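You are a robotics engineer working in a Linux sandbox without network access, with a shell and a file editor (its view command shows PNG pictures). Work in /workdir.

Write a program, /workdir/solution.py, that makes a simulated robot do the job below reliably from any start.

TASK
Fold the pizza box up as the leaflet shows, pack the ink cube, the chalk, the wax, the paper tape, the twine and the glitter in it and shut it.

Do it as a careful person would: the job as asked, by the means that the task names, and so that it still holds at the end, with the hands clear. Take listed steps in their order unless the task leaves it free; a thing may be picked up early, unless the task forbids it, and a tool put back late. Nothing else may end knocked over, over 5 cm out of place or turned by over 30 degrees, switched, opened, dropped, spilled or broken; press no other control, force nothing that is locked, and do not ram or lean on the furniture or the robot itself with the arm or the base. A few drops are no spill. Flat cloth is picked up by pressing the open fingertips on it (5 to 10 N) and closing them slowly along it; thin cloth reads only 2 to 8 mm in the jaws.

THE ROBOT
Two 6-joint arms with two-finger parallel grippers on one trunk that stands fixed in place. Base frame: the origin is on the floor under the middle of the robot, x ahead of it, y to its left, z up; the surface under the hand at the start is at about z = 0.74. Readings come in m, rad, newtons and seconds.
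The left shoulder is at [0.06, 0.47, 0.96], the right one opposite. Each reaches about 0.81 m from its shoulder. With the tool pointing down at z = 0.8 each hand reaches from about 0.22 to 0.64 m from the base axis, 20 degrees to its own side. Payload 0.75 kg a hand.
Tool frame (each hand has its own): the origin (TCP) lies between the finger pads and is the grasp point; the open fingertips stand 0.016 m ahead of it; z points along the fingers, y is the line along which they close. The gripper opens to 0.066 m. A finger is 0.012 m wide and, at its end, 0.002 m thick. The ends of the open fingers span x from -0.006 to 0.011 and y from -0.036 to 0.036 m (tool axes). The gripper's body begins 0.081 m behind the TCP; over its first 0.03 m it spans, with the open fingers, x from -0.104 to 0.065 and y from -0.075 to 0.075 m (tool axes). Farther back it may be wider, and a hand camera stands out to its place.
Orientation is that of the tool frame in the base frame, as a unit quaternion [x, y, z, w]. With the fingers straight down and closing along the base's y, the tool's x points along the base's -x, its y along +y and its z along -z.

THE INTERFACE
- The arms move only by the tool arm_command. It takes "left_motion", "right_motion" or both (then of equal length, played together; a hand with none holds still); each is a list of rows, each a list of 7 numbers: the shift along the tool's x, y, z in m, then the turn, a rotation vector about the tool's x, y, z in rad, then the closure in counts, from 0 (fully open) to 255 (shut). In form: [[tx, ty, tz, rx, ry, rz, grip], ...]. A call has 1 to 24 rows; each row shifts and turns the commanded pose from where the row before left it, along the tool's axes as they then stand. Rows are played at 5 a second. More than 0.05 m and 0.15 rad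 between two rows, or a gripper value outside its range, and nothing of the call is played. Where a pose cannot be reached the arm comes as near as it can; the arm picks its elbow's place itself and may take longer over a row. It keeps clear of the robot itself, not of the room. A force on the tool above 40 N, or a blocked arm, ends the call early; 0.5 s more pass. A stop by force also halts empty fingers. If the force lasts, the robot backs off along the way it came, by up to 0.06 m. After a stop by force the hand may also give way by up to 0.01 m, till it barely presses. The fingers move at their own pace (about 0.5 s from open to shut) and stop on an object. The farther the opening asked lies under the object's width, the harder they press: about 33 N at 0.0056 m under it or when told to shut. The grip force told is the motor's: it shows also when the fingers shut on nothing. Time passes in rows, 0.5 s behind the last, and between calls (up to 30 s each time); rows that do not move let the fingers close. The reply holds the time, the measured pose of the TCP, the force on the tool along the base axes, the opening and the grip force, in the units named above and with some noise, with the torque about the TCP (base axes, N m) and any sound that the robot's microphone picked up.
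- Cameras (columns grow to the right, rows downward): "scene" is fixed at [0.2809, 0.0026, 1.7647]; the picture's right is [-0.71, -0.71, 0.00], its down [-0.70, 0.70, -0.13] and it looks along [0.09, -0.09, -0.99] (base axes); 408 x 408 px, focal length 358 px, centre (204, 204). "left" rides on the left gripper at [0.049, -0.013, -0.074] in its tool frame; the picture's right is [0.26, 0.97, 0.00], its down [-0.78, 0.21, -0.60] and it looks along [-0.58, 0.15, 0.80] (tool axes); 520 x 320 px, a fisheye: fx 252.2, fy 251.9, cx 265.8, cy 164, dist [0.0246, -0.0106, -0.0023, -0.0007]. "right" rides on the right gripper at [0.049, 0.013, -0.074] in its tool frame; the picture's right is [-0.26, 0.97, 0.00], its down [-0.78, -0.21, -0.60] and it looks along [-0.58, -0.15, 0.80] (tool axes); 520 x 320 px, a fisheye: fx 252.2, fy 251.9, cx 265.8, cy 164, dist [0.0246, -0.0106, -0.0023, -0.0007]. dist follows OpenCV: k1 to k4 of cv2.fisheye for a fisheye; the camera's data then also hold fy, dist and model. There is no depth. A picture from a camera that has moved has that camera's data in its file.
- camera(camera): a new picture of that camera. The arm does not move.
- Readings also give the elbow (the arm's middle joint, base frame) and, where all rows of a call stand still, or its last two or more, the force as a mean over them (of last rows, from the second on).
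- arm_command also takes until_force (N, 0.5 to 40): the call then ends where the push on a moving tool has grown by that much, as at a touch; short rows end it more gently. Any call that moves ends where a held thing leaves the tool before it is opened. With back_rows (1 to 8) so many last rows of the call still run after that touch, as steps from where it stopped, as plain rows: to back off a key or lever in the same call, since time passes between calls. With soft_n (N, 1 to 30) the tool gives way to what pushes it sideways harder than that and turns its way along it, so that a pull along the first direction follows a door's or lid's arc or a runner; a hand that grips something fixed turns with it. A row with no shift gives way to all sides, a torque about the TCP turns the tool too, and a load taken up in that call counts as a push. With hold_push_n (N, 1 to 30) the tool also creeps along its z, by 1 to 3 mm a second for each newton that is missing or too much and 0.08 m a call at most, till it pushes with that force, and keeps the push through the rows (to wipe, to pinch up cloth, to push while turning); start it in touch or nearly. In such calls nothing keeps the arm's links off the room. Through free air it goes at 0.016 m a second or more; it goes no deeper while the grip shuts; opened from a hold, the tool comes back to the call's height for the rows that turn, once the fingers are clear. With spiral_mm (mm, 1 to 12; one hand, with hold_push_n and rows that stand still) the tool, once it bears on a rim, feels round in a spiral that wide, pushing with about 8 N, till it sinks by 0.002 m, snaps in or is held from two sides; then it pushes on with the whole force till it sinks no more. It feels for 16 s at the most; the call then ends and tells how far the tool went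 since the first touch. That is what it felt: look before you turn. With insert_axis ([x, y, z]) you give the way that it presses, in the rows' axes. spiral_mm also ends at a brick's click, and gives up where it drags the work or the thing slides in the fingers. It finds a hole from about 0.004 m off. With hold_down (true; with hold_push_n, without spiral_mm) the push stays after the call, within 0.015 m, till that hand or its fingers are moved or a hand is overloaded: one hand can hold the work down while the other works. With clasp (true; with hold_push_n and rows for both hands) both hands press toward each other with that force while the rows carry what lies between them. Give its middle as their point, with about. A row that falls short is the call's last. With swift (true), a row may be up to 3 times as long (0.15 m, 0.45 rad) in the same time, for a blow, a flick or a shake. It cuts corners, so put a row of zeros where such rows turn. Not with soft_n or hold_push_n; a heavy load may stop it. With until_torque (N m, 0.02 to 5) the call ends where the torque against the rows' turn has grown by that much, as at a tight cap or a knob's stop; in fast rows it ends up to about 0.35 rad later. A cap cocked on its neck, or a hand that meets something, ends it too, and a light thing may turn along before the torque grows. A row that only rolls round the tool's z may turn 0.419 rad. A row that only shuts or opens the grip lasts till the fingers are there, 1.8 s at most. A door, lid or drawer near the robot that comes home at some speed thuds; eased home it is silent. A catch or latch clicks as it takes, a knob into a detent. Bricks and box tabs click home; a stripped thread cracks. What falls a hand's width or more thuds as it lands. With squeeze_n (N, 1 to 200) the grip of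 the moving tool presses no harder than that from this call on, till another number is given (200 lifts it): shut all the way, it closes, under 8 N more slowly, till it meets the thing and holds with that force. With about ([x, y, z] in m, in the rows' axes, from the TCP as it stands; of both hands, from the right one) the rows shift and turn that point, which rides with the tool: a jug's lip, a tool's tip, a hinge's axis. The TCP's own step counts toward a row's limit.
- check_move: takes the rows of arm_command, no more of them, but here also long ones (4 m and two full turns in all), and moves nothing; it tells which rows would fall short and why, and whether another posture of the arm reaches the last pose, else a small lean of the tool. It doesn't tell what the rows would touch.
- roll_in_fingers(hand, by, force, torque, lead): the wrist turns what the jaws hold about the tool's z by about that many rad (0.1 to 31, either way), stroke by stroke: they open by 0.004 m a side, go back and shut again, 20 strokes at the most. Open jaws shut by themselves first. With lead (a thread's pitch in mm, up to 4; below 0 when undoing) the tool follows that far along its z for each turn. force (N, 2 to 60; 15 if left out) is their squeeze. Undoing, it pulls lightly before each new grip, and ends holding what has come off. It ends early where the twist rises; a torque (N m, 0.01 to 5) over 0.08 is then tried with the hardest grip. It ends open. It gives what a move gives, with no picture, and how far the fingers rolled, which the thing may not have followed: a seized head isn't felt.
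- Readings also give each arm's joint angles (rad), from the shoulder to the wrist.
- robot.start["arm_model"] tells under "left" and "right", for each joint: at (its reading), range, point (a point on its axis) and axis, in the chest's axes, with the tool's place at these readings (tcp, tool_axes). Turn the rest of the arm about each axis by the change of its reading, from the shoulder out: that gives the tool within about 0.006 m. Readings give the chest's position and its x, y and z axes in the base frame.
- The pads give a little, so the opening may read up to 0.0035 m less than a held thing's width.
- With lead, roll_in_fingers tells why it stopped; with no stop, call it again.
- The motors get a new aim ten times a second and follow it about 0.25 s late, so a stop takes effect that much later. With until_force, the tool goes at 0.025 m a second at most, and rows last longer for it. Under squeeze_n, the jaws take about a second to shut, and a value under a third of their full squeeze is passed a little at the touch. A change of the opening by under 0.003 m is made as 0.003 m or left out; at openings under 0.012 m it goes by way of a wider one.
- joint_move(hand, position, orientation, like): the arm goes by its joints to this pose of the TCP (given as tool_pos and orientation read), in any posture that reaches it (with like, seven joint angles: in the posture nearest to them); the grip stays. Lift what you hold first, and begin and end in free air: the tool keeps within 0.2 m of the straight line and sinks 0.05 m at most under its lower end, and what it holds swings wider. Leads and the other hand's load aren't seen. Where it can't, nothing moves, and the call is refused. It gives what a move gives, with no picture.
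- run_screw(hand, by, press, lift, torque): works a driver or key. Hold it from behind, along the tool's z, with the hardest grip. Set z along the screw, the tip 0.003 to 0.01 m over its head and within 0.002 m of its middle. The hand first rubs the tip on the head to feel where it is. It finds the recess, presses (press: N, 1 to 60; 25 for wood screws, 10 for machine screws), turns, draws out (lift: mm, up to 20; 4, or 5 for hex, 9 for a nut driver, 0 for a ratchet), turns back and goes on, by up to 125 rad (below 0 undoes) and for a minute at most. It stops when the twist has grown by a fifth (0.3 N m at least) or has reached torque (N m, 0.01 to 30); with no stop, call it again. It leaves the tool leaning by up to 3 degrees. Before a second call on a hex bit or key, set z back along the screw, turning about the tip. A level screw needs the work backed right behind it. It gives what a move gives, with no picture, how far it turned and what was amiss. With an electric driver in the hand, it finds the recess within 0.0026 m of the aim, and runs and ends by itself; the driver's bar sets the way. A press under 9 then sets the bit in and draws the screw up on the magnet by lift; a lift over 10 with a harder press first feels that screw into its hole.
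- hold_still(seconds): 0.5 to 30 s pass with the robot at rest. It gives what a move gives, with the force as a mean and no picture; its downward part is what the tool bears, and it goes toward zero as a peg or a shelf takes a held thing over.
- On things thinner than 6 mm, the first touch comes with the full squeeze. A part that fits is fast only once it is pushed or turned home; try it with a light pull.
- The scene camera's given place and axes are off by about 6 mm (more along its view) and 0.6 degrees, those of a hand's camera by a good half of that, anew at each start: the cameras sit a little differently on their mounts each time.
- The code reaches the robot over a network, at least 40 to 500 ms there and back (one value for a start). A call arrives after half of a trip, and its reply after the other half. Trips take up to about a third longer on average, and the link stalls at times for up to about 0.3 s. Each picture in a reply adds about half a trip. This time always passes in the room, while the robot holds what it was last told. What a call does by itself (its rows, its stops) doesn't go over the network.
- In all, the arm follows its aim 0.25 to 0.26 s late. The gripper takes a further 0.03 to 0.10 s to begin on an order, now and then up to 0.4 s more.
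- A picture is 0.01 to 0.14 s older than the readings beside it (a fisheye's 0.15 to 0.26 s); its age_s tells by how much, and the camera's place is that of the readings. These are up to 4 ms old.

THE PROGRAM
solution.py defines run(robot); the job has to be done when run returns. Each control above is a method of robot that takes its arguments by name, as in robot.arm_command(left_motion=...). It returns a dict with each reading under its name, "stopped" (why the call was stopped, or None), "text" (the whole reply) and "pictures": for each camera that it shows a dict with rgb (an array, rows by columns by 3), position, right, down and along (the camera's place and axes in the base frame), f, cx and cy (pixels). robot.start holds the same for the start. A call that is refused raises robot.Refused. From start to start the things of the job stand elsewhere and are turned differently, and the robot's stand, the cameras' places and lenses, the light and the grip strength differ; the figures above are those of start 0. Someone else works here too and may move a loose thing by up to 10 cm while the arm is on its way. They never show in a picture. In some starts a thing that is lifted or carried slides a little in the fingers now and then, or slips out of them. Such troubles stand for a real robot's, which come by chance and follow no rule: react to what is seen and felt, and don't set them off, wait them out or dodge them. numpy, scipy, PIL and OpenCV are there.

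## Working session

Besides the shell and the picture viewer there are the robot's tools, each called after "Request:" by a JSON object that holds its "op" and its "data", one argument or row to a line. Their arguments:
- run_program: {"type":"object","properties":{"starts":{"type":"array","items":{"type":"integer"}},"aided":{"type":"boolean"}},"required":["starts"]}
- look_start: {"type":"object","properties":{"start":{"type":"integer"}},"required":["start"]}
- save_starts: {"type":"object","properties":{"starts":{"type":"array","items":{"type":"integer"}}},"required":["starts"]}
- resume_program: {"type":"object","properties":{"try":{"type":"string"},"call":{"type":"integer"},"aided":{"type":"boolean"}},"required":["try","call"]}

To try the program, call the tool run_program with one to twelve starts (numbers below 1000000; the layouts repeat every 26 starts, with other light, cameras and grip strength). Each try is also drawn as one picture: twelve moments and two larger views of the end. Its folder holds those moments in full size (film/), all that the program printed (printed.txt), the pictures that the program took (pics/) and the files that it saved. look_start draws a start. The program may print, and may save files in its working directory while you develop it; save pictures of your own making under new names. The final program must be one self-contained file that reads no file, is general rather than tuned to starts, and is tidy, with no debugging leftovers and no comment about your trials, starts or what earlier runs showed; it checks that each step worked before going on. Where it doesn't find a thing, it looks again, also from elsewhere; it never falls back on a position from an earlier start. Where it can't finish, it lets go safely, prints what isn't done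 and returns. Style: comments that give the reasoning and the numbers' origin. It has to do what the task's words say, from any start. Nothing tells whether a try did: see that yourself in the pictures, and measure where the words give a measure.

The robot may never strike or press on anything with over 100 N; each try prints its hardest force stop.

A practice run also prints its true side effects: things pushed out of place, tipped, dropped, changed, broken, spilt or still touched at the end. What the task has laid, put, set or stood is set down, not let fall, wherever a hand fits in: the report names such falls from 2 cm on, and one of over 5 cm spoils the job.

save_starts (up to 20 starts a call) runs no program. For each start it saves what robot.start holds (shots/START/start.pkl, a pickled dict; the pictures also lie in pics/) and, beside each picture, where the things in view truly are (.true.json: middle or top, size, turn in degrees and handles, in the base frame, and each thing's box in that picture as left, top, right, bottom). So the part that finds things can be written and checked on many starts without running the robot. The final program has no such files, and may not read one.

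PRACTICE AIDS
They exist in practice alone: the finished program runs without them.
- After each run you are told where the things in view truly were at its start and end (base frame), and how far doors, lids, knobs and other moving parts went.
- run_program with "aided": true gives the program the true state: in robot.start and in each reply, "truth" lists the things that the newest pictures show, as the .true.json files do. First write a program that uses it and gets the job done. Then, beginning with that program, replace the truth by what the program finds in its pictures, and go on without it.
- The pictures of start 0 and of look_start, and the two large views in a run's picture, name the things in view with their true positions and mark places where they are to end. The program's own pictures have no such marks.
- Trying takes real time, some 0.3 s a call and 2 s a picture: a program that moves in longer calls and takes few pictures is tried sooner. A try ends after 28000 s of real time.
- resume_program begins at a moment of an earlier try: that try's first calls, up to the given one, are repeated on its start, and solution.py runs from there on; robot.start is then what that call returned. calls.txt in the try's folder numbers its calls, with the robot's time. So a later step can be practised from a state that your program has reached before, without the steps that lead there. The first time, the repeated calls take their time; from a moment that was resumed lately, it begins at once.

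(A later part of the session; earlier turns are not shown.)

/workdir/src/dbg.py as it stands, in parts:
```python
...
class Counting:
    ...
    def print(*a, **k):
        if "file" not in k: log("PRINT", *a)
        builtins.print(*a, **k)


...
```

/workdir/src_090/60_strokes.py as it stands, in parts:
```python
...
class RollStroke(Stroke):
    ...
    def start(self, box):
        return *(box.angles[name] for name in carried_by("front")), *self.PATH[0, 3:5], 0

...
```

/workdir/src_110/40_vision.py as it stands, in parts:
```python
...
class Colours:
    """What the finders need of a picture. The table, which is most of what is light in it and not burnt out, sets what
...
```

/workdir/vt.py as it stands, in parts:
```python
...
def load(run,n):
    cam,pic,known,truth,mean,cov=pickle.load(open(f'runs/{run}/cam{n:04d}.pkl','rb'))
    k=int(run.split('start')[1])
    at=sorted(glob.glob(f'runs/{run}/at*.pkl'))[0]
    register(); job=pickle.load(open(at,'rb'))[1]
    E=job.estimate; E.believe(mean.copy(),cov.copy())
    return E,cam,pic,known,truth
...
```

Request:
{"op": "run_program", "data": {
  "starts": [52,53,54,55,56,57,58,59,60,61],
  "aided": true
}}

```text
start 52: the program ran to its end; ended at 1457 s after 562 calls; force stops 0; side effects: none; picture: runs/110_start52/film.png
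truly, at the start (base frame, m): pizza box middle [0.36, -0.014, 0.741], turned -94.0 degrees; ink cube middle [0.562, 0.249, 0.757], turned 103.0 degrees; pizza box inside top [0.361, -0.014, 0.743], turned -94.0 degrees; chalk middle [0.491, 0.226, 0.757], turned 108.0 degrees; wax middle [0.42, 0.203, 0.757], turned 113.0 degrees; paper tape middle [0.436, -0.245, 0.757], turned 116.0 degrees; twine middle [0.372, -0.283, 0.757], turned 121.0 degrees; glitter middle [0.307, -0.321, 0.757], turned 126.0 degrees; pizza box left side middle [0.366, 0.092, 0.741], turned to 0.0 degrees (shut 90.0, open 0.0); pizza box left back ear middle [0.454, 0.086, 0.741], turned to 0.0 degrees (shut 90.0, open 0.0); first narrow board middle [0.491, 0.226, 0.744], turned 108.0 degrees; pizza box left front ear middle [0.277, 0.097, 0.741], turned to 0.0 degrees (shut 90.0, open 0.0); pizza box left lid wing middle [0.54, 0.071, 0.741], turned to 0.0 degrees (shut 90.0, open 0.0); pizza box back wall middle [0.448, -0.02, 0.741], turned to -0.0 degrees (shut 90.0, open 0.0); pizza box right side middle [0.353, -0.12, 0.741], turned to 0.0 degrees (shut 90.0, open 0.0); pizza box right front ear middle [0.263, -0.114, 0.741], turned to 0.0 degrees (shut 90.0, open 0.0)
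truly, at the end (base frame, m): pizza box middle [0.341, 0.008, 0.741], turned -89.0 degrees; pizza box inside top [0.343, 0.008, 0.743], turned -89.0 degrees; second narrow board middle [0.372, -0.283, 0.744], turned 121.0 degrees; first narrow board middle [0.486, 0.223, 0.744], turned 108.0 degrees
truly, parts that move: pizza box left side turns from 90 (shut) to 0 (open) degrees: 0 at the start, 0 to 147.9 on the way, 89.7 at the end; pizza box left back ear turns from 90 (shut) to 0 (open) degrees: 0 at the start, -33.5 to 151.5 on the way, 89.3 at the end; pizza box left front ear turns from 90 (shut) to 0 (open) degrees: 0 at the start, -33.5 to 150.5 on the way, 89.5 at the end; pizza box left lid wing turns from 90 (shut) to 0 (open) degrees: 0 at the start, 0 to 167 on the way, 94.7 at the end; pizza box back wall turns from 90 (shut) to 0 (open) degrees: -0 at the start, -0.3 to 90.6 on the way, 86.9 at the end; pizza box right side turns from 90 (shut) to 0 (open) degrees: 0 at the start, 0 to 147.5 on the way, 88.9 at the end; pizza box right front ear turns from 90 (shut) to 0 (open) degrees: 0 at the start, -31.9 to 150.6 on the way, 89.5 at the end; pizza box right back ear turns from 90 (shut) to 0 (open) degrees: 0 at the start, -31.9 to 150.9 on the way, 89 at the end
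The box is folded, packed and shut.

start 53: the program ran to its end; ended at 1331 s after 599 calls; force stops 0; side effects: none; picture: runs/110_start53/film.png
truly, at the start (base frame, m): pizza box middle [0.375, 0.051, 0.741], turned -72.0 degrees; ink cube middle [0.592, 0.293, 0.757], turned 79.0 degrees; pizza box inside top [0.377, 0.052, 0.743], turned -72.0 degrees; chalk middle [0.518, 0.301, 0.757], turned 84.0 degrees; wax middle [0.443, 0.309, 0.757], turned 89.0 degrees; paper tape middle [0.57, -0.145, 0.757], turned 166.0 degrees; twine middle [0.558, -0.219, 0.757], turned 171.0 degrees; glitter middle [0.546, -0.293, 0.757], turned 176.0 degrees; pizza box right front ear middle [0.324, -0.078, 0.741], turned to 0.0 degrees (shut 90.0, open 0.0); pizza box right side middle [0.409, -0.05, 0.741], turned to 0.0 degrees (shut 90.0, open 0.0); pizza box left back ear middle [0.425, 0.179, 0.741], turned to 0.0 degrees (shut 90.0, open 0.0); pizza box front wall middle [0.291, 0.023, 0.741], turned to -0.0 degrees (shut 90.0, open 0.0); pizza box wall top middle [0.269, 0.016, 0.741], turned to -0.0 degrees (shut 90.0, open 0.0); pizza box inner wall middle [0.248, 0.009, 0.741], turned to 0.0 degrees (shut 90.0, open 0.0); pizza box left side middle [0.342, 0.152, 0.741], turned to 0.0 degrees (shut 90.0, open 0.0); first narrow board middle [0.518, 0.301, 0.744], turned 84.0 degrees
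truly, at the end (base frame, m): pizza box middle [0.3, -0.007, 0.741], turned -99.0 degrees; ink cube middle [0.286, 0.045, 0.752], turned 79.0 degrees; pizza box inside top [0.301, -0.008, 0.743], turned -99.0 degrees; wax middle [0.277, -0.004, 0.752], turned 80.0 degrees; twine middle [0.268, -0.054, 0.752], turned 162.0 degrees; glitter middle [0.327, -0.063, 0.752], turned -178.0 degrees; first narrow board middle [0.518, 0.301, 0.744], turned 84.0 degrees
truly, parts that move: pizza box right front ear turns from 90 (shut) to 0 (open) degrees: 0 at the start, -27.9 to 151.7 on the way, 89.5 at the end; pizza box right side turns from 90 (shut) to 0 (open) degrees: 0 at the start, 0 to 146.5 on the way, 89.1 at the end; pizza box left back ear turns from 90 (shut) to 0 (open) degrees: 0 at the start, -34.1 to 151.7 on the way, 89.3 at the end; pizza box front wall turns from 90 (shut) to 0 (open) degrees: -0 at the start, -0 to 92.5 on the way, 89.2 at the end; pizza box wall top turns from 90 (shut) to 0 (open) degrees: -0 at the start, -0 to 91.5 on the way, 90.9 at the end; pizza box inner wall turns from 90 (shut) to 0 (open) degrees: 0 at the start, 0 to 117.8 on the way, 88.1 at the end; pizza box left side turns from 90 (shut) to 0 (open) degrees: 0 at the start, 0 to 148.1 on the way, 89.7 at the end; pizza box right back ear turns from 90 (shut) to 0 (open) degrees: 0 at the start, -27.9 to 151.7 on the way, 85.8 at the end
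The box is folded, packed and shut.

start 54: the program ran to its end; ended at 1483 s after 619 calls; force stops 1, the hardest at 40 N; side effects: none; picture: runs/110_start54/film.png
truly, at the start (base frame, m): pizza box middle [0.355, 0.036, 0.741], turned -97.0 degrees; ink cube middle [0.403, 0.263, 0.757], turned -72.0 degrees; pizza box inside top [0.356, 0.036, 0.743], turned -97.0 degrees; chalk middle [0.473, 0.292, 0.757], turned -67.0 degrees; wax middle [0.542, 0.321, 0.757], turned -62.0 degrees; paper tape middle [0.369, -0.174, 0.757], turned -164.0 degrees; twine middle [0.396, -0.244, 0.757], turned -159.0 degrees; glitter middle [0.424, -0.314, 0.757], turned -154.0 degrees; pizza box right back ear middle [0.429, -0.08, 0.741], turned to 0.0 degrees (shut 90.0, open 0.0); pizza box right side middle [0.341, -0.069, 0.741], turned to 0.0 degrees (shut 90.0, open 0.0); second narrow board middle [0.396, -0.244, 0.744], turned -159.0 degrees; pizza box right lid wing middle [0.516, -0.081, 0.741], turned to 0.0 degrees (shut 90.0, open 0.0); pizza box back wall middle [0.443, 0.025, 0.741], turned to -0.0 degrees (shut 90.0, open 0.0); pizza box right front ear middle [0.252, -0.058, 0.741], turned to 0.0 degrees (shut 90.0, open 0.0); pizza box lid middle [0.525, 0.015, 0.741], turned to 0.0 degrees (shut 90.0, open 0.0); pizza box front wall middle [0.266, 0.047, 0.741], turned to -0.0 degrees (shut 90.0, open 0.0)
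truly, at the end (base frame, m): pizza box middle [0.311, -0.001, 0.741], turned -93.0 degrees; ink cube middle [0.292, 0.047, 0.752], turned -93.0 degrees; pizza box inside top [0.313, -0.002, 0.743], turned -93.0 degrees; wax middle [0.287, -0.003, 0.752], turned -93.0 degrees; paper tape middle [0.285, -0.047, 0.752], turned -166.0 degrees; twine middle [0.344, -0.051, 0.752], turned -146.0 degrees; glitter middle [0.349, -0.001, 0.752], turned -126.0 degrees; second narrow board middle [0.396, -0.244, 0.744], turned -159.0 degrees; first narrow board middle [0.473, 0.292, 0.744], turned -67.0 degrees
truly, parts that move: pizza box right back ear turns from 90 (shut) to 0 (open) degrees: 0 at the start, -54.1 to 151.2 on the way, 85.6 at the end; pizza box right side turns from 90 (shut) to 0 (open) degrees: 0 at the start, 0 to 153.2 on the way, 89.8 at the end; pizza box right lid wing turns from 90 (shut) to 0 (open) degrees: 0 at the start, 0 to 172 on the way, 90.8 at the end; pizza box back wall turns from 90 (shut) to 0 (open) degrees: -0 at the start, -0.5 to 90.6 on the way, 86.9 at the end; pizza box right front ear turns from 90 (shut) to 0 (open) degrees: 0 at the start, -54.1 to 151.3 on the way, 89.5 at the end; pizza box lid turns from 90 (shut) to 0 (open) degrees: 0 at the start, -0.3 to 96.1 on the way, 96 at the end; pizza box front wall turns from 90 (shut) to 0 (open) degrees: -0 at the start, -0 to 90.9 on the way, 89.2 at the end; pizza box left front ear turns from 90 (shut) to 0 (open) degrees: 0 at the start, -42.6 to 150 on the way, 89.5 at the end
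fold the right back ear in: stopped in row 5 (left hand): the force on the tool passed its limit at 40 N (the readings are from after the stop)
The box is folded, packed and shut.

start 55: the program ran to its end; ended at 1382 s after 601 calls; force stops 0; side effects: none; picture: runs/110_start55/film.png
truly, at the start (base frame, m): pizza box middle [0.345, -0.082, 0.741], turned -96.0 degrees; ink cube middle [0.398, 0.275, 0.757], turned -148.0 degrees; pizza box inside top [0.347, -0.082, 0.743], turned -96.0 degrees; chalk middle [0.444, 0.215, 0.757], turned -143.0 degrees; wax middle [0.49, 0.155, 0.757], turned -138.0 degrees; paper tape middle [0.49, -0.285, 0.757], turned 105.0 degrees; twine middle [0.42, -0.311, 0.757], turned 110.0 degrees; glitter middle [0.349, -0.337, 0.757], turned 115.0 degrees; second narrow board middle [0.42, -0.311, 0.744], turned 110.0 degrees; pizza box right side middle [0.334, -0.187, 0.741], turned to 0.0 degrees (shut 90.0, open 0.0); pizza box right back ear middle [0.422, -0.196, 0.741], turned to 0.0 degrees (shut 90.0, open 0.0); pizza box right front ear middle [0.245, -0.178, 0.741], turned to 0.0 degrees (shut 90.0, open 0.0); pizza box right lid wing middle [0.509, -0.195, 0.741], turned to 0.0 degrees (shut 90.0, open 0.0); pizza box left side middle [0.356, 0.024, 0.741], turned to 0.0 degrees (shut 90.0, open 0.0); pizza box left front ear middle [0.266, 0.033, 0.741], turned to 0.0 degrees (shut 90.0, open 0.0); pizza box back wall middle [0.433, -0.091, 0.741], turned to -0.0 degrees (shut 90.0, open 0.0)
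truly, at the end (base frame, m): pizza box middle [0.303, -0.002, 0.741], turned -77.0 degrees; pizza box inside top [0.305, -0.002, 0.743], turned -77.0 degrees; second narrow board middle [0.419, -0.311, 0.744], turned 110.0 degrees; first narrow board middle [0.444, 0.215, 0.744], turned -143.0 degrees
truly, parts that move: pizza box right side turns from 90 (shut) to 0 (open) degrees: 0 at the start, 0 to 156.4 on the way, 89.7 at the end; pizza box right back ear turns from 90 (shut) to 0 (open) degrees: 0 at the start, -64.7 to 149.8 on the way, 89.3 at the end; pizza box right front ear turns from 90 (shut) to 0 (open) degrees: 0 at the start, -64.7 to 151.4 on the way, 89.5 at the end; pizza box right lid wing turns from 90 (shut) to 0 (open) degrees: 0 at the start, 0 to 172 on the way, 91.4 at the end; pizza box left side turns from 90 (shut) to 0 (open) degrees: 0 at the start, 0 to 146.5 on the way, 89.5 at the end; pizza box left front ear turns from 90 (shut) to 0 (open) degrees: 0 at the start, -27.9 to 150.5 on the way, 89.5 at the end; pizza box back wall turns from 90 (shut) to 0 (open) degrees: -0 at the start, -0.3 to 90.6 on the way, 87 at the end; pizza box lid turns from 90 (shut) to 0 (open) degrees: 0 at the start, -0.3 to 96 on the way, 96 at the end
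The box is folded, packed and shut.

start 56: the program ran to its end; ended at 1502 s after 572 calls; force stops 0; side effects: none; picture: runs/110_start56/film.png
truly, at the start (base frame, m): pizza box middle [0.375, 0.039, 0.741], turned -100.0 degrees; ink cube middle [0.542, 0.255, 0.757], turned 54.0 degrees; pizza box inside top [0.377, 0.038, 0.743], turned -100.0 degrees; chalk middle [0.477, 0.293, 0.757], turned 59.0 degrees; wax middle [0.413, 0.331, 0.757], turned 64.0 degrees; paper tape middle [0.396, -0.166, 0.757], turned -111.0 degrees; twine middle [0.468, -0.187, 0.757], turned -106.0 degrees; glitter middle [0.54, -0.207, 0.757], turned -101.0 degrees; pizza box right side middle [0.357, -0.066, 0.741], turned to 0.0 degrees (shut 90.0, open 0.0); pizza box right front ear middle [0.269, -0.05, 0.741], turned to 0.0 degrees (shut 90.0, open 0.0); pizza box right back ear middle [0.444, -0.08, 0.741], turned to 0.0 degrees (shut 90.0, open 0.0); second narrow board middle [0.468, -0.187, 0.744], turned -106.0 degrees; pizza box front wall middle [0.288, 0.054, 0.741], turned to -0.0 degrees (shut 90.0, open 0.0); pizza box left front ear middle [0.305, 0.158, 0.741], turned to 0.0 degrees (shut 90.0, open 0.0); pizza box wall top middle [0.265, 0.058, 0.741], turned to -0.0 degrees (shut 90.0, open 0.0); pizza box back wall middle [0.463, 0.024, 0.741], turned to -0.0 degrees (shut 90.0, open 0.0)
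truly, at the end (base frame, m): pizza box middle [0.341, -0.003, 0.741], turned -96.0 degrees; ink cube middle [0.325, 0.052, 0.752], turned 83.0 degrees; pizza box inside top [0.343, -0.003, 0.743], turned -96.0 degrees; wax middle [0.319, 0.001, 0.752], turned 85.0 degrees; paper tape middle [0.314, -0.049, 0.752], turned -116.0 degrees; twine middle [0.37, -0.055, 0.752], turned 114.0 degrees; glitter middle [0.377, -0.008, 0.752], turned -107.0 degrees; first narrow board middle [0.477, 0.293, 0.744], turned 59.0 degrees; second narrow board middle [0.468, -0.187, 0.744], turned -106.0 degrees
truly, parts that move: pizza box right side turns from 90 (shut) to 0 (open) degrees: 0 at the start, 0 to 154.4 on the way, 89.7 at the end; pizza box right front ear turns from 90 (shut) to 0 (open) degrees: 0 at the start, -58.3 to 151.5 on the way, 89.5 at the end; pizza box right back ear turns from 90 (shut) to 0 (open) degrees: 0 at the start, -58.2 to 151.2 on the way, 89.3 at the end; pizza box front wall turns from 90 (shut) to 0 (open) degrees: -0 at the start, -0 to 90.8 on the way, 89.2 at the end; pizza box left front ear turns from 90 (shut) to 0 (open) degrees: 0 at the start, -32.6 to 151 on the way, 89.5 at the end; pizza box wall top turns from 90 (shut) to 0 (open) degrees: -0 at the start, -0 to 98.5 on the way, 92.7 at the end; pizza box back wall turns from 90 (shut) to 0 (open) degrees: -0 at the start, -0.4 to 90.6 on the way, 86.9 at the end; pizza box inner wall turns from 90 (shut) to 0 (open) degrees: 0 at the start, 0 to 112.6 on the way, 86.3 at the end
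The box is folded, packed and shut.

start 57: the program ran to its end; ended at 13 s after 14 calls; force stops 0; side effects: none; picture: runs/110_start57/film.png
truly, at the start (base frame, m): pizza box middle [0.363, -0.042, 0.741], turned -59.0 degrees; ink cube middle [0.357, 0.234, 0.757], turned -58.0 degrees; pizza box inside top [0.364, -0.041, 0.743], turned -59.0 degrees; chalk middle [0.417, 0.28, 0.757], turned -53.0 degrees; wax middle [0.476, 0.325, 0.757], turned -48.0 degrees; paper tape middle [0.494, -0.257, 0.757], turned 99.0 degrees; twine middle [0.421, -0.275, 0.757], turned 104.0 degrees; glitter middle [0.349, -0.293, 0.757], turned 109.0 degrees; pizza box inner wall middle [0.249, -0.112, 0.741], turned to 0.0 degrees (shut 90.0, open 0.0); pizza box wall top middle [0.268, -0.1, 0.741], turned to -0.0 degrees (shut 90.0, open 0.0); pizza box left back ear middle [0.383, 0.094, 0.741], turned to 0.0 degrees (shut 90.0, open 0.0); pizza box front wall middle [0.287, -0.088, 0.741], turned to -0.0 degrees (shut 90.0, open 0.0); pizza box left side middle [0.308, 0.049, 0.741], turned to 0.0 degrees (shut 90.0, open 0.0); pizza box right front ear middle [0.341, -0.179, 0.741], turned to 0.0 degrees (shut 90.0, open 0.0); pizza box left front ear middle [0.231, 0.001, 0.741], turned to 0.0 degrees (shut 90.0, open 0.0); pizza box left lid wing middle [0.462, 0.131, 0.741], turned to 0.0 degrees (shut 90.0, open 0.0)
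truly, at the end (base frame, m): pizza box middle [0.363, -0.042, 0.741], turned -59.0 degrees; ink cube middle [0.357, 0.234, 0.757], turned -58.0 degrees; pizza box inside top [0.364, -0.041, 0.743], turned -59.0 degrees; chalk middle [0.417, 0.28, 0.757], turned -53.0 degrees; wax middle [0.476, 0.325, 0.757], turned -48.0 degrees; paper tape middle [0.494, -0.257, 0.757], turned 99.0 degrees; twine middle [0.421, -0.275, 0.757], turned 104.0 degrees; glitter middle [0.349, -0.293, 0.757], turned 109.0 degrees; first narrow board middle [0.417, 0.28, 0.744], turned -53.0 degrees; second narrow board middle [0.421, -0.275, 0.744], turned 104.0 degrees; pizza box right front ear middle [0.341, -0.179, 0.741], turned to 0.0 degrees (shut 90.0, open 0.0); yellow gift box middle [0.57, 0.768, 0.774], turned -81.0 degrees; pizza box inner wall middle [0.249, -0.112, 0.741], turned to 0.0 degrees (shut 90.0, open 0.0); pizza box right side middle [0.418, -0.133, 0.741], turned to 0.0 degrees (shut 90.0, open 0.0)
truly, parts that move: pizza box inner wall turns from 90 (shut) to 0 (open) degrees: 0 at the start, 0 to 0 on the way, 0 at the end; pizza box wall top turns from 90 (shut) to 0 (open) degrees: -0 at the start, -0 to -0 on the way, -0 at the end; pizza box left back ear turns from 90 (shut) to 0 (open) degrees: 0 at the start, 0 to 0 on the way, 0 at the end; pizza box front wall turns from 90 (shut) to 0 (open) degrees: -0 at the start, -0 to -0 on the way, -0 at the end; pizza box left side turns from 90 (shut) to 0 (open) degrees: 0 at the start, 0 to 0 on the way, 0 at the end; pizza box right front ear turns from 90 (shut) to 0 (open) degrees: 0 at the start, 0 to 0 on the way, 0 at the end; pizza box left front ear turns from 90 (shut) to 0 (open) degrees: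 0 at the start, 0 to 0 on the way, 0 at the end; pizza box left lid wing turns from 90 (shut) to 0 (open) degrees: 0 at the start, 0 to 0 on the way, 0 at the end
find the box and the things: the box is not to be seen
find the box and the things: the box is not to be seen
find the box and the things: the box is not to be seen
find the box and the things: the box is not to be seen
find the box and the things: the box is not to be seen
find the box and the things: the box is not to be seen
Not done: fold the left side up; fold the right side up; fold the left front ear in; fold the left back ear in; fold the right front ear in; fold the right back ear in; raise the front wall; roll the front wall over and lock it; fold the left wing up; fold the right wing up; fold the lid's flap up; raise the back wall; make room for the lid; pack the ink cube; pack the chalk; pack the wax; pack the paper tape; pack the twine; pack the glitter; see that all is in the box; shut the lid

start 58: the program ran to its end; ended at 1534 s after 611 calls; force stops 0; side effects: none; picture: runs/110_start58/film.png
truly, at the start (base frame, m): pizza box middle [0.305, -0.106, 0.741], turned -68.0 degrees; ink cube middle [0.331, 0.176, 0.757], turned -70.0 degrees; pizza box inside top [0.307, -0.105, 0.743], turned -68.0 degrees; chalk middle [0.399, 0.207, 0.757], turned -65.0 degrees; wax middle [0.467, 0.239, 0.757], turned -60.0 degrees; paper tape middle [0.476, -0.417, 0.757], turned -29.0 degrees; twine middle [0.506, -0.349, 0.757], turned -24.0 degrees; glitter middle [0.536, -0.28, 0.757], turned -19.0 degrees; pizza box right side middle [0.345, -0.204, 0.741], turned to 0.0 degrees (shut 90.0, open 0.0); pizza box right front ear middle [0.262, -0.238, 0.741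], turned to 0.0 degrees (shut 90.0, open 0.0); pizza box right back ear middle [0.427, -0.17, 0.741], turned to 0.0 degrees (shut 90.0, open 0.0); pizza box left back ear middle [0.346, 0.026, 0.741], turned to 0.0 degrees (shut 90.0, open 0.0); pizza box left lid wing middle [0.43, 0.05, 0.741], turned to 0.0 degrees (shut 90.0, open 0.0); pizza box left side middle [0.265, -0.007, 0.741], turned to 0.0 degrees (shut 90.0, open 0.0); pizza box front wall middle [0.223, -0.139, 0.741], turned to -0.0 degrees (shut 90.0, open 0.0); pizza box back wall middle [0.387, -0.072, 0.741], turned to -0.0 degrees (shut 90.0, open 0.0)
truly, at the end (base frame, m): pizza box middle [0.328, 0.015, 0.741], turned -88.0 degrees; pizza box inside top [0.329, 0.015, 0.743], turned -88.0 degrees; second narrow board middle [0.506, -0.349, 0.744], turned -24.0 degrees; first narrow board middle [0.399, 0.207, 0.744], turned -65.0 degrees
truly, parts that move: pizza box right side turns from 90 (shut) to 0 (open) degrees: 0 at the start, 0 to 155.4 on the way, 89.7 at the end; pizza box right front ear turns from 90 (shut) to 0 (open) degrees: 0 at the start, -61.6 to 151.3 on the way, 89.5 at the end; pizza box right back ear turns from 90 (shut) to 0 (open) degrees: 0 at the start, -61.5 to 149.3 on the way, 89.3 at the end; pizza box left back ear turns from 90 (shut) to 0 (open) degrees: 0 at the start, -33.3 to 151.1 on the way, 89.3 at the end; pizza box left lid wing turns from 90 (shut) to 0 (open) degrees: 0 at the start, 0 to 171.3 on the way, 98.1 at the end; pizza box left side turns from 90 (shut) to 0 (open) degrees: 0 at the start, 0 to 147.8 on the way, 89.7 at the end; pizza box front wall turns from 90 (shut) to 0 (open) degrees: -0 at the start, -0.1 to 90.9 on the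 way, 89.2 at the end; pizza box back wall turns from 90 (shut) to 0 (open) degrees: -0 at the start, -0.6 to 90.6 on the way, 87 at the end
The box is folded, packed and shut.

start 59: the program ran to its end; ended at 1368 s after 603 calls; force stops 0; side effects: none; picture: runs/110_start59/film.png
truly, at the start (base frame, m): pizza box middle [0.312, -0.066, 0.741], turned -53.0 degrees; ink cube middle [0.336, 0.292, 0.757], turned 167.0 degrees; pizza box inside top [0.313, -0.065, 0.743], turned -53.0 degrees; chalk middle [0.326, 0.217, 0.757], turned 172.0 degrees; wax middle [0.316, 0.143, 0.757], turned 177.0 degrees; paper tape middle [0.32, -0.401, 0.757], turned -37.0 degrees; twine middle [0.36, -0.337, 0.757], turned -32.0 degrees; glitter middle [0.4, -0.274, 0.757], turned -27.0 degrees; pizza box right front ear middle [0.304, -0.204, 0.741], turned to 0.0 degrees (shut 90.0, open 0.0); pizza box right side middle [0.376, -0.151, 0.741], turned to 0.0 degrees (shut 90.0, open 0.0); second narrow board middle [0.36, -0.337, 0.744], turned -32.0 degrees; pizza box left back ear middle [0.319, 0.072, 0.741], turned to 0.0 degrees (shut 90.0, open 0.0); pizza box left side middle [0.248, 0.019, 0.741], turned to 0.0 degrees (shut 90.0, open 0.0); pizza box right back ear middle [0.446, -0.098, 0.741], turned to 0.0 degrees (shut 90.0, open 0.0); pizza box front wall middle [0.241, -0.119, 0.741], turned to -0.0 degrees (shut 90.0, open 0.0); pizza box wall top middle [0.223, -0.133, 0.741], turned to -0.0 degrees (shut 90.0, open 0.0)
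truly, at the end (base frame, m): pizza box middle [0.326, -0.014, 0.741], turned -84.0 degrees; pizza box inside top [0.328, -0.014, 0.743], turned -84.0 degrees; second narrow board middle [0.36, -0.337, 0.744], turned -32.0 degrees; first narrow board middle [0.326, 0.217, 0.744], turned 172.0 degrees; yellow gift box middle [0.57, 0.718, 0.774], turned -81.0 degrees
truly, parts that move: pizza box right front ear turns from 90 (shut) to 0 (open) degrees: 0 at the start, -24.3 to 150.9 on the way, 89.5 at the end; pizza box right side turns from 90 (shut) to 0 (open) degrees: 0 at the start, 0 to 144.8 on the way, 89.7 at the end; pizza box left back ear turns from 90 (shut) to 0 (open) degrees: 0 at the start, -24.8 to 151.8 on the way, 85.2 at the end; pizza box left side turns from 90 (shut) to 0 (open) degrees: 0 at the start, 0 to 145 on the way, 88.4 at the end; pizza box right back ear turns from 90 (shut) to 0 (open) degrees: 0 at the start, -24.2 to 151.1 on the way, 89.3 at the end; pizza box front wall turns from 90 (shut) to 0 (open) degrees: -0 at the start, -0.1 to 92.7 on the way, 89.3 at the end; pizza box wall top turns from 90 (shut) to 0 (open) degrees: -0 at the start, -0 to 83.7 on the way, 82.9 at the end; pizza box inner wall turns from 90 (shut) to 0 (open) degrees: 0 at the start, 0 to 121.8 on the way, 96 at the end
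fold the left wing up: not as it should be yet
The box is folded, packed and shut.

start 60: the program ran to its end; ended at 1451 s after 590 calls; force stops 0; side effects: none; picture: runs/110_start60/film.png
truly, at the start (base frame, m): pizza box middle [0.327, 0.049, 0.741], turned -99.0 degrees; ink cube middle [0.526, 0.234, 0.757], turned 52.0 degrees; pizza box inside top [0.328, 0.048, 0.743], turned -99.0 degrees; chalk middle [0.464, 0.275, 0.757], turned 57.0 degrees; wax middle [0.401, 0.316, 0.757], turned 62.0 degrees; paper tape middle [0.52, -0.164, 0.757], turned 129.0 degrees; twine middle [0.466, -0.216, 0.757], turned 134.0 degrees; glitter middle [0.412, -0.268, 0.757], turned 139.0 degrees; pizza box right side middle [0.311, -0.056, 0.741], turned to 0.0 degrees (shut 90.0, open 0.0); first narrow board middle [0.464, 0.275, 0.744], turned 57.0 degrees; pizza box right back ear middle [0.398, -0.069, 0.741], turned to 0.0 degrees (shut 90.0, open 0.0); pizza box left side middle [0.342, 0.154, 0.741], turned to 0.0 degrees (shut 90.0, open 0.0); pizza box left back ear middle [0.429, 0.14, 0.741], turned to 0.0 degrees (shut 90.0, open 0.0); pizza box right front ear middle [0.222, -0.043, 0.741], turned to 0.0 degrees (shut 90.0, open 0.0); second narrow board middle [0.466, -0.216, 0.744], turned 134.0 degrees; pizza box left front ear middle [0.253, 0.167, 0.741], turned to 0.0 degrees (shut 90.0, open 0.0)
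truly, at the end (base frame, m): pizza box middle [0.323, -0.006, 0.741], turned -82.0 degrees; pizza box inside top [0.325, -0.005, 0.743], turned -82.0 degrees; first narrow board middle [0.464, 0.275, 0.744], turned 57.0 degrees; second narrow board middle [0.467, -0.216, 0.744], turned 134.0 degrees
truly, parts that move: pizza box right side turns from 90 (shut) to 0 (open) degrees: 0 at the start, 0 to 148 on the way, 89.7 at the end; pizza box right back ear turns from 90 (shut) to 0 (open) degrees: 0 at the start, -34 to 151.1 on the way, 89.3 at the end; pizza box left side turns from 90 (shut) to 0 (open) degrees: 0 at the start, 0 to 145.8 on the way, 89 at the end; pizza box left back ear turns from 90 (shut) to 0 (open) degrees: 0 at the start, -27.1 to 151.8 on the way, 86 at the end; pizza box right front ear turns from 90 (shut) to 0 (open) degrees: 0 at the start, -34 to 150.5 on the way, 89.5 at the end; pizza box left front ear turns from 90 (shut) to 0 (open) degrees: 0 at the start, -27.2 to 151.9 on the way, 89.5 at the end; pizza box right lid wing turns from 90 (shut) to 0 (open) degrees: 0 at the start, 0 to 165.5 on the way, 93.8 at the end; pizza box back wall turns from 90 (shut) to 0 (open) degrees: -0 at the start, -0.3 to 90.6 on the way, 86.9 at the end
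The box is folded, packed and shut.

start 61: the program ran to its end; ended at 1377 s after 586 calls; force stops 0; side effects: none; picture: runs/110_start61/film.png
truly, at the start (base frame, m): pizza box middle [0.313, 0.031, 0.741], turned -120.0 degrees; ink cube middle [0.334, 0.274, 0.757], turned -105.0 degrees; pizza box inside top [0.315, 0.03, 0.743], turned -120.0 degrees; chalk middle [0.407, 0.261, 0.757], turned -100.0 degrees; wax middle [0.481, 0.248, 0.757], turned -95.0 degrees; paper tape middle [0.536, -0.322, 0.757], turned 49.0 degrees; twine middle [0.475, -0.278, 0.757], turned 54.0 degrees; glitter middle [0.414, -0.234, 0.757], turned 59.0 degrees; pizza box right lid wing middle [0.418, -0.139, 0.741], turned to 0.0 degrees (shut 90.0, open 0.0); pizza box right back ear middle [0.338, -0.104, 0.741], turned to 0.0 degrees (shut 90.0, open 0.0); pizza box left side middle [0.366, 0.124, 0.741], turned to 0.0 degrees (shut 90.0, open 0.0); pizza box left back ear middle [0.442, 0.08, 0.741], turned to 0.0 degrees (shut 90.0, open 0.0); pizza box lid middle [0.463, -0.054, 0.741], turned to 0.0 degrees (shut 90.0, open 0.0); pizza box back wall middle [0.391, -0.013, 0.741], turned to -0.0 degrees (shut 90.0, open 0.0); pizza box left front ear middle [0.288, 0.168, 0.741], turned to 0.0 degrees (shut 90.0, open 0.0); first narrow board middle [0.407, 0.261, 0.744], turned -100.0 degrees
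truly, at the end (base frame, m): pizza box middle [0.341, 0.0, 0.741], turned -97.0 degrees; ink cube middle [0.326, 0.052, 0.752], turned -99.0 degrees; pizza box inside top [0.343, 0.0, 0.743], turned -97.0 degrees; wax middle [0.319, 0.001, 0.752], turned -96.0 degrees; paper tape middle [0.31, -0.047, 0.752], turned 40.0 degrees; twine middle [0.368, -0.057, 0.752], turned 51.0 degrees; glitter middle [0.373, -0.002, 0.752], turned 56.0 degrees; first narrow board middle [0.405, 0.261, 0.744], turned -100.0 degrees; second narrow board middle [0.474, -0.278, 0.744], turned 54.0 degrees; yellow gift box middle [0.57, 0.768, 0.774], turned -81.0 degrees
truly, parts that move: pizza box right lid wing turns from 90 (shut) to 0 (open) degrees: 0 at the start, 0 to 172 on the way, 96.8 at the end; pizza box right back ear turns from 90 (shut) to 0 (open) degrees: 0 at the start, -27.9 to 151.6 on the way, 89.2 at the end; pizza box left side turns from 90 (shut) to 0 (open) degrees: 0 at the start, 0 to 146 on the way, 91.1 at the end; pizza box left back ear turns from 90 (shut) to 0 (open) degrees: 0 at the start, -27.6 to 151 on the way, 89.3 at the end; pizza box lid turns from 90 (shut) to 0 (open) degrees: 0 at the start, -0.7 to 96.1 on the way, 96 at the end; pizza box back wall turns from 90 (shut) to 0 (open) degrees: -0 at the start, -0.3 to 90.6 on the way, 86.9 at the end; pizza box left front ear turns from 90 (shut) to 0 (open) degrees: 0 at the start, -27.6 to 150.9 on the way, 89.5 at the end; pizza box lid flap turns from 90 (shut) to 0 (open) degrees: 0 at the start, 0 to 112.2 on the way, 83.4 at the end
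The box is folded, packed and shut.
```

```bash
cd /workdir; cat runs/110_start57/log.txt | head -12 | cut -c1-200; ls runs/110_start57/pics | head; cat runs/110_*/log.txt | grep LAST | awk '{print $0}' | sort -k1,2 | sed -E 's/ +/ /g' | tr '\n' ';'; echo; python3 - <<'E'
from lay import *
c,pic,known,t,m,cov=pickle.load(open("runs/110_start57/cam0003.pkl","rb"))
C=Colours(pic,[]); 
im=cv2.resize(pic["rgb"][...,::-1],None,fx=2,fy=2)
pk=cv2.resize(np.uint8(np.clip(C.pink*500+60,0,255)),None,fx=2,fy=2)
cv2.imwrite("v57.png",np.hstack([im,cv2.cvtColor(pk,cv2.COLOR_GRAY2BGR)]))
E
sed -n 1,95p src/42_top.py
```

```text
== [0] t=0 cpu=1 find the box and the things
PRINT find the box and the things: the box is not to be seen
[4] WITHDRAW 
PRINT find the box and the things: the box is not to be seen
[6] WITHDRAW 
PRINT find the box and the things: the box is not to be seen
[8] WITHDRAW 
PRINT find the box and the things: the box is not to be seen
[10] WITHDRAW 
PRINT find the box and the things: the box is not to be seen
[12] WITHDRAW 
PRINT find the box and the things: the box is not to be seen
000_left.json
000_left.png
000_right.json
000_right.png
000_scene.json
000_scene.png
003_scene.json
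003_scene.png
004_scene.json
004_scene.png
LAST chalk 0.95 [0. 0. 0.];LAST chalk 0.96 [1. 1. 0.];LAST chalk 0.97 [0. 1. 0.];LAST chalk 0.98 [ 1. -1. 0.];LAST chalk 0.98 [-1. 0. 0.];LAST chalk 0.98 [0. 0. 0.];LAST chalk 0.98 [0. 1. 0.];LAST chalk 0.98 [1. 0. 0.];LAST chalk 0.98 [1. 1. 0.];LAST glitter 0.98 [0. 0. 0.];LAST glitter 0.99 [ 0. -1. 0.];LAST glitter 0.99 [ 1. -1. 0.];LAST glitter 0.99 [-1. 0. 0.];LAST glitter 0.99 [-1. 1. 0.];LAST glitter 0.99 [0. 0. 0.];LAST glitter 0.99 [0. 0. 0.];LAST glitter 0.99 [0. 1. 0.];LAST glitter 0.99 [1. 0. 0.];LAST ink cube 0.82 [-0. -1. 0.];LAST ink cube 0.96 [-1. -1. 0.];LAST ink cube 0.98 [-0. 1. 0.];LAST ink cube 0.99 [-0. 1. 0.];LAST ink cube 0.99 [-1. -1. 0.];LAST ink cube 0.99 [-1. -1. 0.];LAST ink cube 0.99 [0. 0. 0.];LAST ink cube 0.99 [0. 0. 0.];LAST ink cube 0.99 [0. 1. 0.];LAST paper tape 0.99 [-0. 0. 0.];LAST paper tape 0.99 [-1. 0. 0.];LAST paper tape 0.99 [0. 0. 0.];LAST paper tape 0.99 [0. 1. 0.];LAST paper tape 1.00 [-1. 0. 0.];LAST paper tape 1.00 [-1. 0. 0.];LAST paper tape 1.00 [0. 0. 0.];LAST paper tape 1.00 [0. 0. 0.];LAST paper tape 1.00 [0. 0. 0.];LAST twine 0.71 [ 1. -1. 0.];LAST twine 0.71 [0. 0. 0.];LAST twine 0.73 [-1. -1. 0.];LAST twine 0.74 [-1. 1. 0.];LAST twine 0.75 [1. 1. 0.];LAST twine 0.78 [0. 1. 0.];LAST twine 0.79 [ 0. -1. 0.];LAST twine 0.84 [0. 0. 0.];LAST twine 0.90 [0. 1. 0.];LAST wax 0.91 [-1. 0. 0.];LAST wax 0.92 [0. 1. 0.];LAST wax 0.94 [ 1. -1. 0.];LAST wax 0.95 [0. 1. 0.];LAST wax 0.97 [1. 0. 0.];LAST wax 0.98 [-1. 1. 0.];LAST wax 0.99 [ 0. -1. 0.];LAST wax 0.99 [-1. 0. 0.];LAST wax 0.99 [0. 0. 0.];


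# ---------------------------------------------------------------- the table from above

BOARD = np.array([0.24, 0.085, 0.008])   # the two boards that the things lie on, as measured in pictures


class Chart:
    """A picture redrawn as the map of a level plane: columns along x, rows along y, one every `step` metres."""

    def __init__(self, view, z=TABLE_Z, low=(0.12, -0.62), high=(0.92, 0.62), step=0.003):
        self.view, self.z, self.low, self.step = view, z, np.array(low), step
        x, y = (np.arange(a, b, step) for a, b in zip(low, high))
        self.points = np.stack(np.broadcast_arrays(x, y[:, None], z), -1)
        self.uv = view.project(self.points)

    def of(self, image):
        return sample(image, self.uv)

    def cells(self, points):
        """Where points at any height show on the map."""
        eye = self.view.position
        on_plane = eye + (points - eye) * (eye[2] - self.z) / (eye[2] - points[..., 2:])
        return (on_plane[..., :2] - self.low) / self.step

    def mask(self, outlines):
        mask = np.zeros(self.uv.shape[:2], np.uint8)
        for outline in outlines:
            cv2.fillPoly(mask, [np.int32(np.round(self.cells(outline) * 8))], 1, shift=3)
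        return mask

    def match(self, evidence, outlines, pivot, turns_tried):
        """The move (x, y, degrees about the pivot) that best lays a shape on evidence between 1 (for it) and -1
        (against it), with nothing for it in a margin around; the score of that move, and that of none."""
        best, still = (-np.inf, None), 0.0
        for degrees in turns_tried:
            mask = self.mask([(outline - pivot) @ about(UP, degrees).T + pivot for outline in outlines])
            wider = cv2.dilate(mask, disc(4))
            x, y, width, height = cv2.boundingRect(wider)
            kernel = np.float32(2.0 * mask - wider)[y:y + height, x:x + width] / wider.sum()
            scores = cv2.filter2D(evidence, -1, kernel, borderType=cv2.BORDER_CONSTANT)
            here = np.array([x + width // 2, y + height // 2])
            _, score, _, there = cv2.minMaxLoc(scores)
            best = max(best, (score, [*(there - here) * self.step, degrees]), key=lambda pair: pair[0])
            still = scores[here[1], here[0]] if degrees == 0 else still
        return np.array(best[1]), best[0], still


def box_outlines(box):
    return [box.on(name, RINGS[name]) for name in NAMES]


def find_box(view, colours, box, turns_tried):
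    """The move that lays the box best on what is pink in the scene picture, its score, that of no move, and how much
    pink it then accounts for. Only the last compares between shapes: a shut box fits an open one's lid, too."""
    chart = Chart(view)
    evidence = chart.of(np.clip((colours.pink - 0.17) / 0.1, -1, 1) * colours.free)
    move, score, still = chart.match(evidence, box_outlines(box), box.origin, turns_tried)
    return move, score, still, evidence[chart.mask(box_outlines(box.slid(move))) > 0].sum()


def rectangle(length, width):
    return np.array([(-1, -1, 0), (1, -1, 0), (1, 1, 0), (-1, 1, 0)]) * [length / 2, width / 2, 0]


def find_boards(view, colours):
    """The corners of the two boards' tops. Wood is warmer than the table, and not pink."""
    chart, middle = Chart(view, TABLE_Z + BOARD[2]), np.array([0.45, 0, TABLE_Z + BOARD[2]])
    wood = np.where(colours.pink > 0.17, -1, np.clip((colours.warm - 0.13) / 0.06, -1, 1)) * colours.free
    evidence, boards = chart.of(np.float32(wood)), []
    evidence[chart.points[..., 0] > 0.72] = -1
    for _ in range(2):
        move, score, _ = chart.match(evidence, [middle + rectangle(*BOARD[:2])], middle, np.arange(-90, 90, 2))
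        if score > 0.45:
            boards.append(middle + [*move[:2], 0] + rectangle(*BOARD[:2]) @ about(UP, move[2]).T)
            evidence[chart.mask(boards) > 0] = -1
    return boards


def find_leaflet(view, colours, known):
    """The ends of the leaflet's foot. It is as white as the table, but full of thin dark lines, most of them level."""
    chart = Chart(view)
    lines = cv2.morphologyEx(colours.light, cv2.MORPH_BLACKHAT, disc(2)) / colours.light
    unknown = (cv2.dilate(chart.mask(known), disc(3)) == 0) & (chart.points[..., 0] > 0.5)
    ink = unknown & (chart.of(lines * colours.free) > 0.06)
    parts = cv2.connectedComponents(cv2.dilate(np.uint8(ink), disc(6)))[1]
    sheet = unknown & (parts == np.bincount(parts[ink], minlength=1).argmax())
    strokes, drawings = chart.points[sheet & ink], chart.points[sheet & (chart.of(colours.pink * colours.free) > 0.25)]
    if len(strokes) < 500 or len(drawings) < 100:
        return None
    skew = max(range(-30, 31), key=lambda a: (np.bincount(np.int32(strokes @ toward(a) / 0.004)) ** 2).sum())
    back, along = toward(skew), toward(skew + 90)
    foot = np.percentile(drawings @ back, 0.3) - 0.022       # the lowest drawing shows this far beyond the foot
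    return [foot * back + end * along + TABLE_Z * UP for end in np.percentile(strokes @ along, [0, 100])]
```

View /workdir/v57.png

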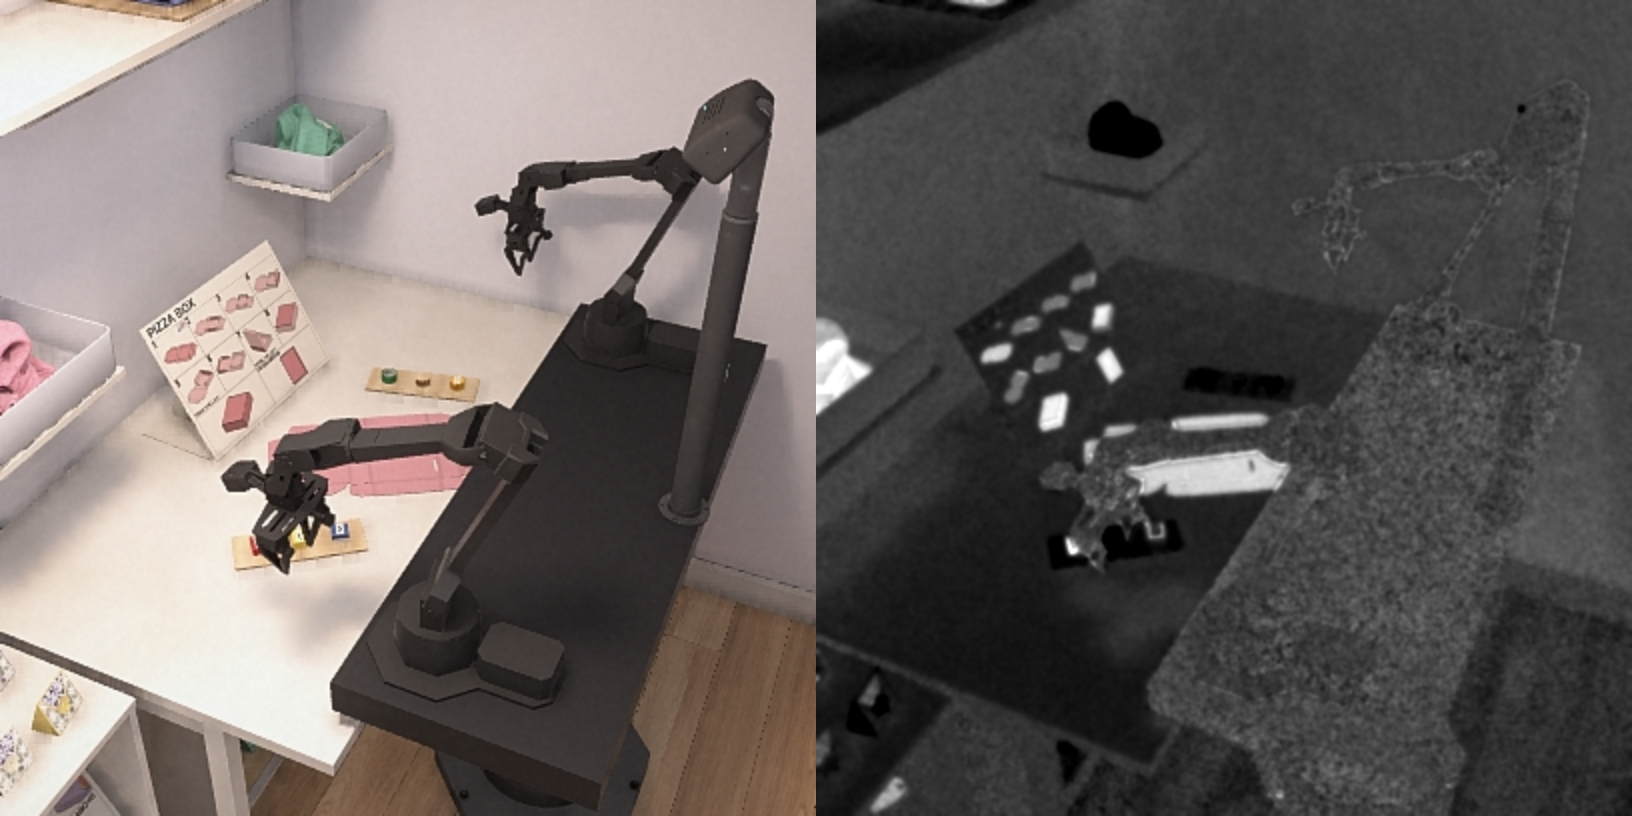

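```bash
cd /workdir; python3 - <<'E'
import json,glob,re,numpy as np
seen={}
for f in glob.glob("runs/*/pics/000_scene.json")+glob.glob("shots/*/pics/000_scene.json"):
    m=re.search(r"start(\d+)|shots/(\d+)",f); s=int(m[1] or m[2])
    j=json.load(open(f)); seen[s]=j
for s in sorted(seen):
    j=seen[s]; print(s, np.round(j["position"],2), np.round(j["along"],2), round(j["f"]), j.get("cx"), j.get("model",""))
E
```

```text
0 [0.28 0.   1.76] [ 0.09 -0.09 -0.99] 358 204.0 
1 [ 0.38 -0.16  1.71] [ 0.07  0.17 -0.98] 327 204.0 
2 [ 0.11 -0.36  2.03] [ 0.25  0.29 -0.92] 560 204.0 
3 [ 0.27 -0.06  1.77] [ 0.12  0.02 -0.99] 388 204.0 
4 [0.34 0.16 1.71] [ 0.14 -0.17 -0.98] 350 204.0 
5 [ 0.16 -0.11  1.74] [ 0.18  0.14 -0.97] 346 204.0 
6 [ 0.25 -0.18  1.74] [ 0.1   0.08 -0.99] 345 204.0 
7 [ 0.09 -0.04  1.77] [ 0.28 -0.05 -0.96] 386 204.0 
8 [ 0.19 -0.12  1.7 ] [ 0.2   0.16 -0.97] 362 204.0 
9 [ 0.24 -0.19  1.74] [ 0.13  0.19 -0.97] 340 204.0 
10 [ 0.22 -0.12  1.72] [ 0.16  0.14 -0.98] 333 204.0 
11 [-0.   -0.07  2.01] [ 0.33  0.08 -0.94] 521 204.0 
12 [0.06 0.06 2.1 ] [ 0.25 -0.02 -0.97] 560 204.0 
13 [ 0.24 -0.05  1.74] [ 0.16  0.09 -0.98] 335 204.0 
14 [ 0.19 -0.02  1.72] [ 0.26  0.02 -0.97] 382 204.0 
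15 [ 0.12 -0.11  1.72] [ 0.22 -0.05 -0.97] 393 204.0 
16 [0.05 0.05 2.05] [ 0.31 -0.19 -0.93] 462 204.0 
17 [ 0.21 -0.18  1.75] [ 0.22  0.2  -0.95] 395 204.0 
18 [ 0.2  -0.29  1.68] [ 0.22  0.16 -0.96] 349 204.0 
19 [ 0.23 -0.11  1.89] [ 0.19 -0.03 -0.98] 463 204.0 
20 [ 0.19 -0.04  1.74] [ 0.19 -0.01 -0.98] 360 204.0 
21 [ 0.12 -0.18  2.05] [ 0.22  0.15 -0.96] 518 204.0 
22 [-0.01 -0.15  2.07] [ 0.26  0.14 -0.96] 485 204.0 
23 [0.23 0.08 1.7 ] [ 0.13 -0.24 -0.96] 368 204.0 
24 [ 0.05 -0.13  2.04] [ 0.29  0.11 -0.95] 526 204.0 
25 [ 0.14 -0.04  1.73] [ 0.28  0.09 -0.96] 361 204.0 
26 [ 0.05 -0.34  2.03] [ 0.24  0.24 -0.94] 556 204.0 
27 [ 0.37 -0.09  1.72] [ 0.09  0.1  -0.99] 341 204.0 
28 [ 0.24 -0.23  1.72] [ 0.19  0.25 -0.95] 408 204.0 
29 [0.26 0.08 1.76] [ 0.08 -0.15 -0.99] 299 204.0 
30 [0.36 0.21 1.71] [ 0.11 -0.22 -0.97] 347 204.0 
31 [ 0.03 -0.1   2.07] [ 0.25  0.1  -0.96] 558 204.0 
32 [ 0.27 -0.13  1.75] [ 0.11  0.01 -0.99] 349 204.0 
33 [ 0.2 -0.1  1.8] [ 0.12  0.11 -0.99] 309 204.0 
35 [ 0.25 -0.21  1.74] [ 0.1   0.21 -0.97] 357 204.0 
38 [ 0.11 -0.17  1.72] [ 0.36  0.3  -0.89] 314 204.0 
41 [ 0.24 -0.12  1.75] [ 0.1  -0.03 -0.99] 356 204.0 
44 [ 0.22 -0.17  1.7 ] [ 0.18  0.03 -0.98] 394 204.0 
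45 [ 0.33 -0.17  1.74] [ 0.16 -0.01 -0.99] 335 204.0 
46 [ 0.13 -0.19  1.71] [ 0.32  0.18 -0.93] 356 204.0 
47 [0.07 0.02 1.68] [ 0.38  0.02 -0.93] 341 204.0 
48 [ 0.16 -0.12  1.75] [ 0.14  0.14 -0.98] 303 204.0 
49 [ 0.21 -0.28  1.7 ] [ 0.15  0.18 -0.97] 358 204.0 
50 [ 0.1  -0.33  2.02] [ 0.22  0.28 -0.93] 535 204.0 
51 [ 0.21 -0.09  1.74] [ 0.19  0.1  -0.98] 318 204.0 
52 [0.24 0.03 1.76] [ 0.11 -0.1  -0.99] 363 204.0 
53 [ 0.11 -0.12  2.02] [ 0.29  0.1  -0.95] 559 204.0 
54 [ 0.26 -0.27  1.71] [ 0.17  0.32 -0.93] 415 204.0 
55 [0.24 0.08 1.76] [ 0.1  -0.15 -0.98] 334 204.0 
56 [0.33 0.09 1.72] [ 0.11 -0.04 -0.99] 426 204.0 
57 [-0.39  1.55  2.14] [ 0.35 -0.73 -0.59] 560 204.0 
58 [ 0.26 -0.22  1.74] [ 0.07  0.12 -0.99] 330 204.0 
59 [ 0.08 -0.16  1.76] [ 0.23  0.13 -0.97] 346 204.0 
60 [ 0.17 -0.26  2.03] [ 0.17  0.22 -0.96] 532 204.0 
61 [ 0.21 -0.24  1.73] [ 0.16  0.25 -0.96] 344 204.0 
```

Request:
{"op": "save_starts", "data": {
  "starts": [1000,1001,1002,1003,1004,1005,1006,1007,1008,1009,1010,1011,1012,1013,1014,1015,1016,1017,1018,1019]
}}

```text
shots/1000: start.pkl, pics/000_scene.true.json, pics/000_right.true.json, pics/000_left.true.json
shots/1001: start.pkl, pics/000_scene.true.json, pics/000_right.true.json, pics/000_left.true.json
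shots/1002: start.pkl, pics/000_scene.true.json, pics/000_right.true.json, pics/000_left.true.json
shots/1003: start.pkl, pics/000_scene.true.json, pics/000_right.true.json, pics/000_left.true.json
shots/1004: start.pkl, pics/000_scene.true.json, pics/000_right.true.json, pics/000_left.true.json
shots/1005: start.pkl, pics/000_scene.true.json, pics/000_right.true.json, pics/000_left.true.json
shots/1006: start.pkl, pics/000_scene.true.json, pics/000_right.true.json, pics/000_left.true.json
shots/1007: start.pkl, pics/000_scene.true.json, pics/000_right.true.json, pics/000_left.true.json
shots/1008: start.pkl, pics/000_scene.true.json, pics/000_right.true.json, pics/000_left.true.json
shots/1009: start.pkl, pics/000_scene.true.json, pics/000_right.true.json, pics/000_left.true.json
shots/1010: start.pkl, pics/000_scene.true.json, pics/000_right.true.json, pics/000_left.true.json
shots/1011: start.pkl, pics/000_scene.true.json, pics/000_right.true.json, pics/000_left.true.json
shots/1012: start.pkl, pics/000_scene.true.json, pics/000_right.true.json, pics/000_left.true.json
shots/1013: start.pkl, pics/000_scene.true.json, pics/000_right.true.json, pics/000_left.true.json
shots/1014: start.pkl, pics/000_scene.true.json, pics/000_right.true.json, pics/000_left.true.json
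shots/1015: start.pkl, pics/000_scene.true.json, pics/000_right.true.json, pics/000_left.true.json
shots/1016: start.pkl, pics/000_scene.true.json, pics/000_right.true.json, pics/000_left.true.json
shots/1017: start.pkl, pics/000_scene.true.json, pics/000_right.true.json, pics/000_left.true.json
shots/1018: start.pkl, pics/000_scene.true.json, pics/000_right.true.json, pics/000_left.true.json
shots/1019: start.pkl, pics/000_scene.true.json, pics/000_right.true.json, pics/000_left.true.json
```

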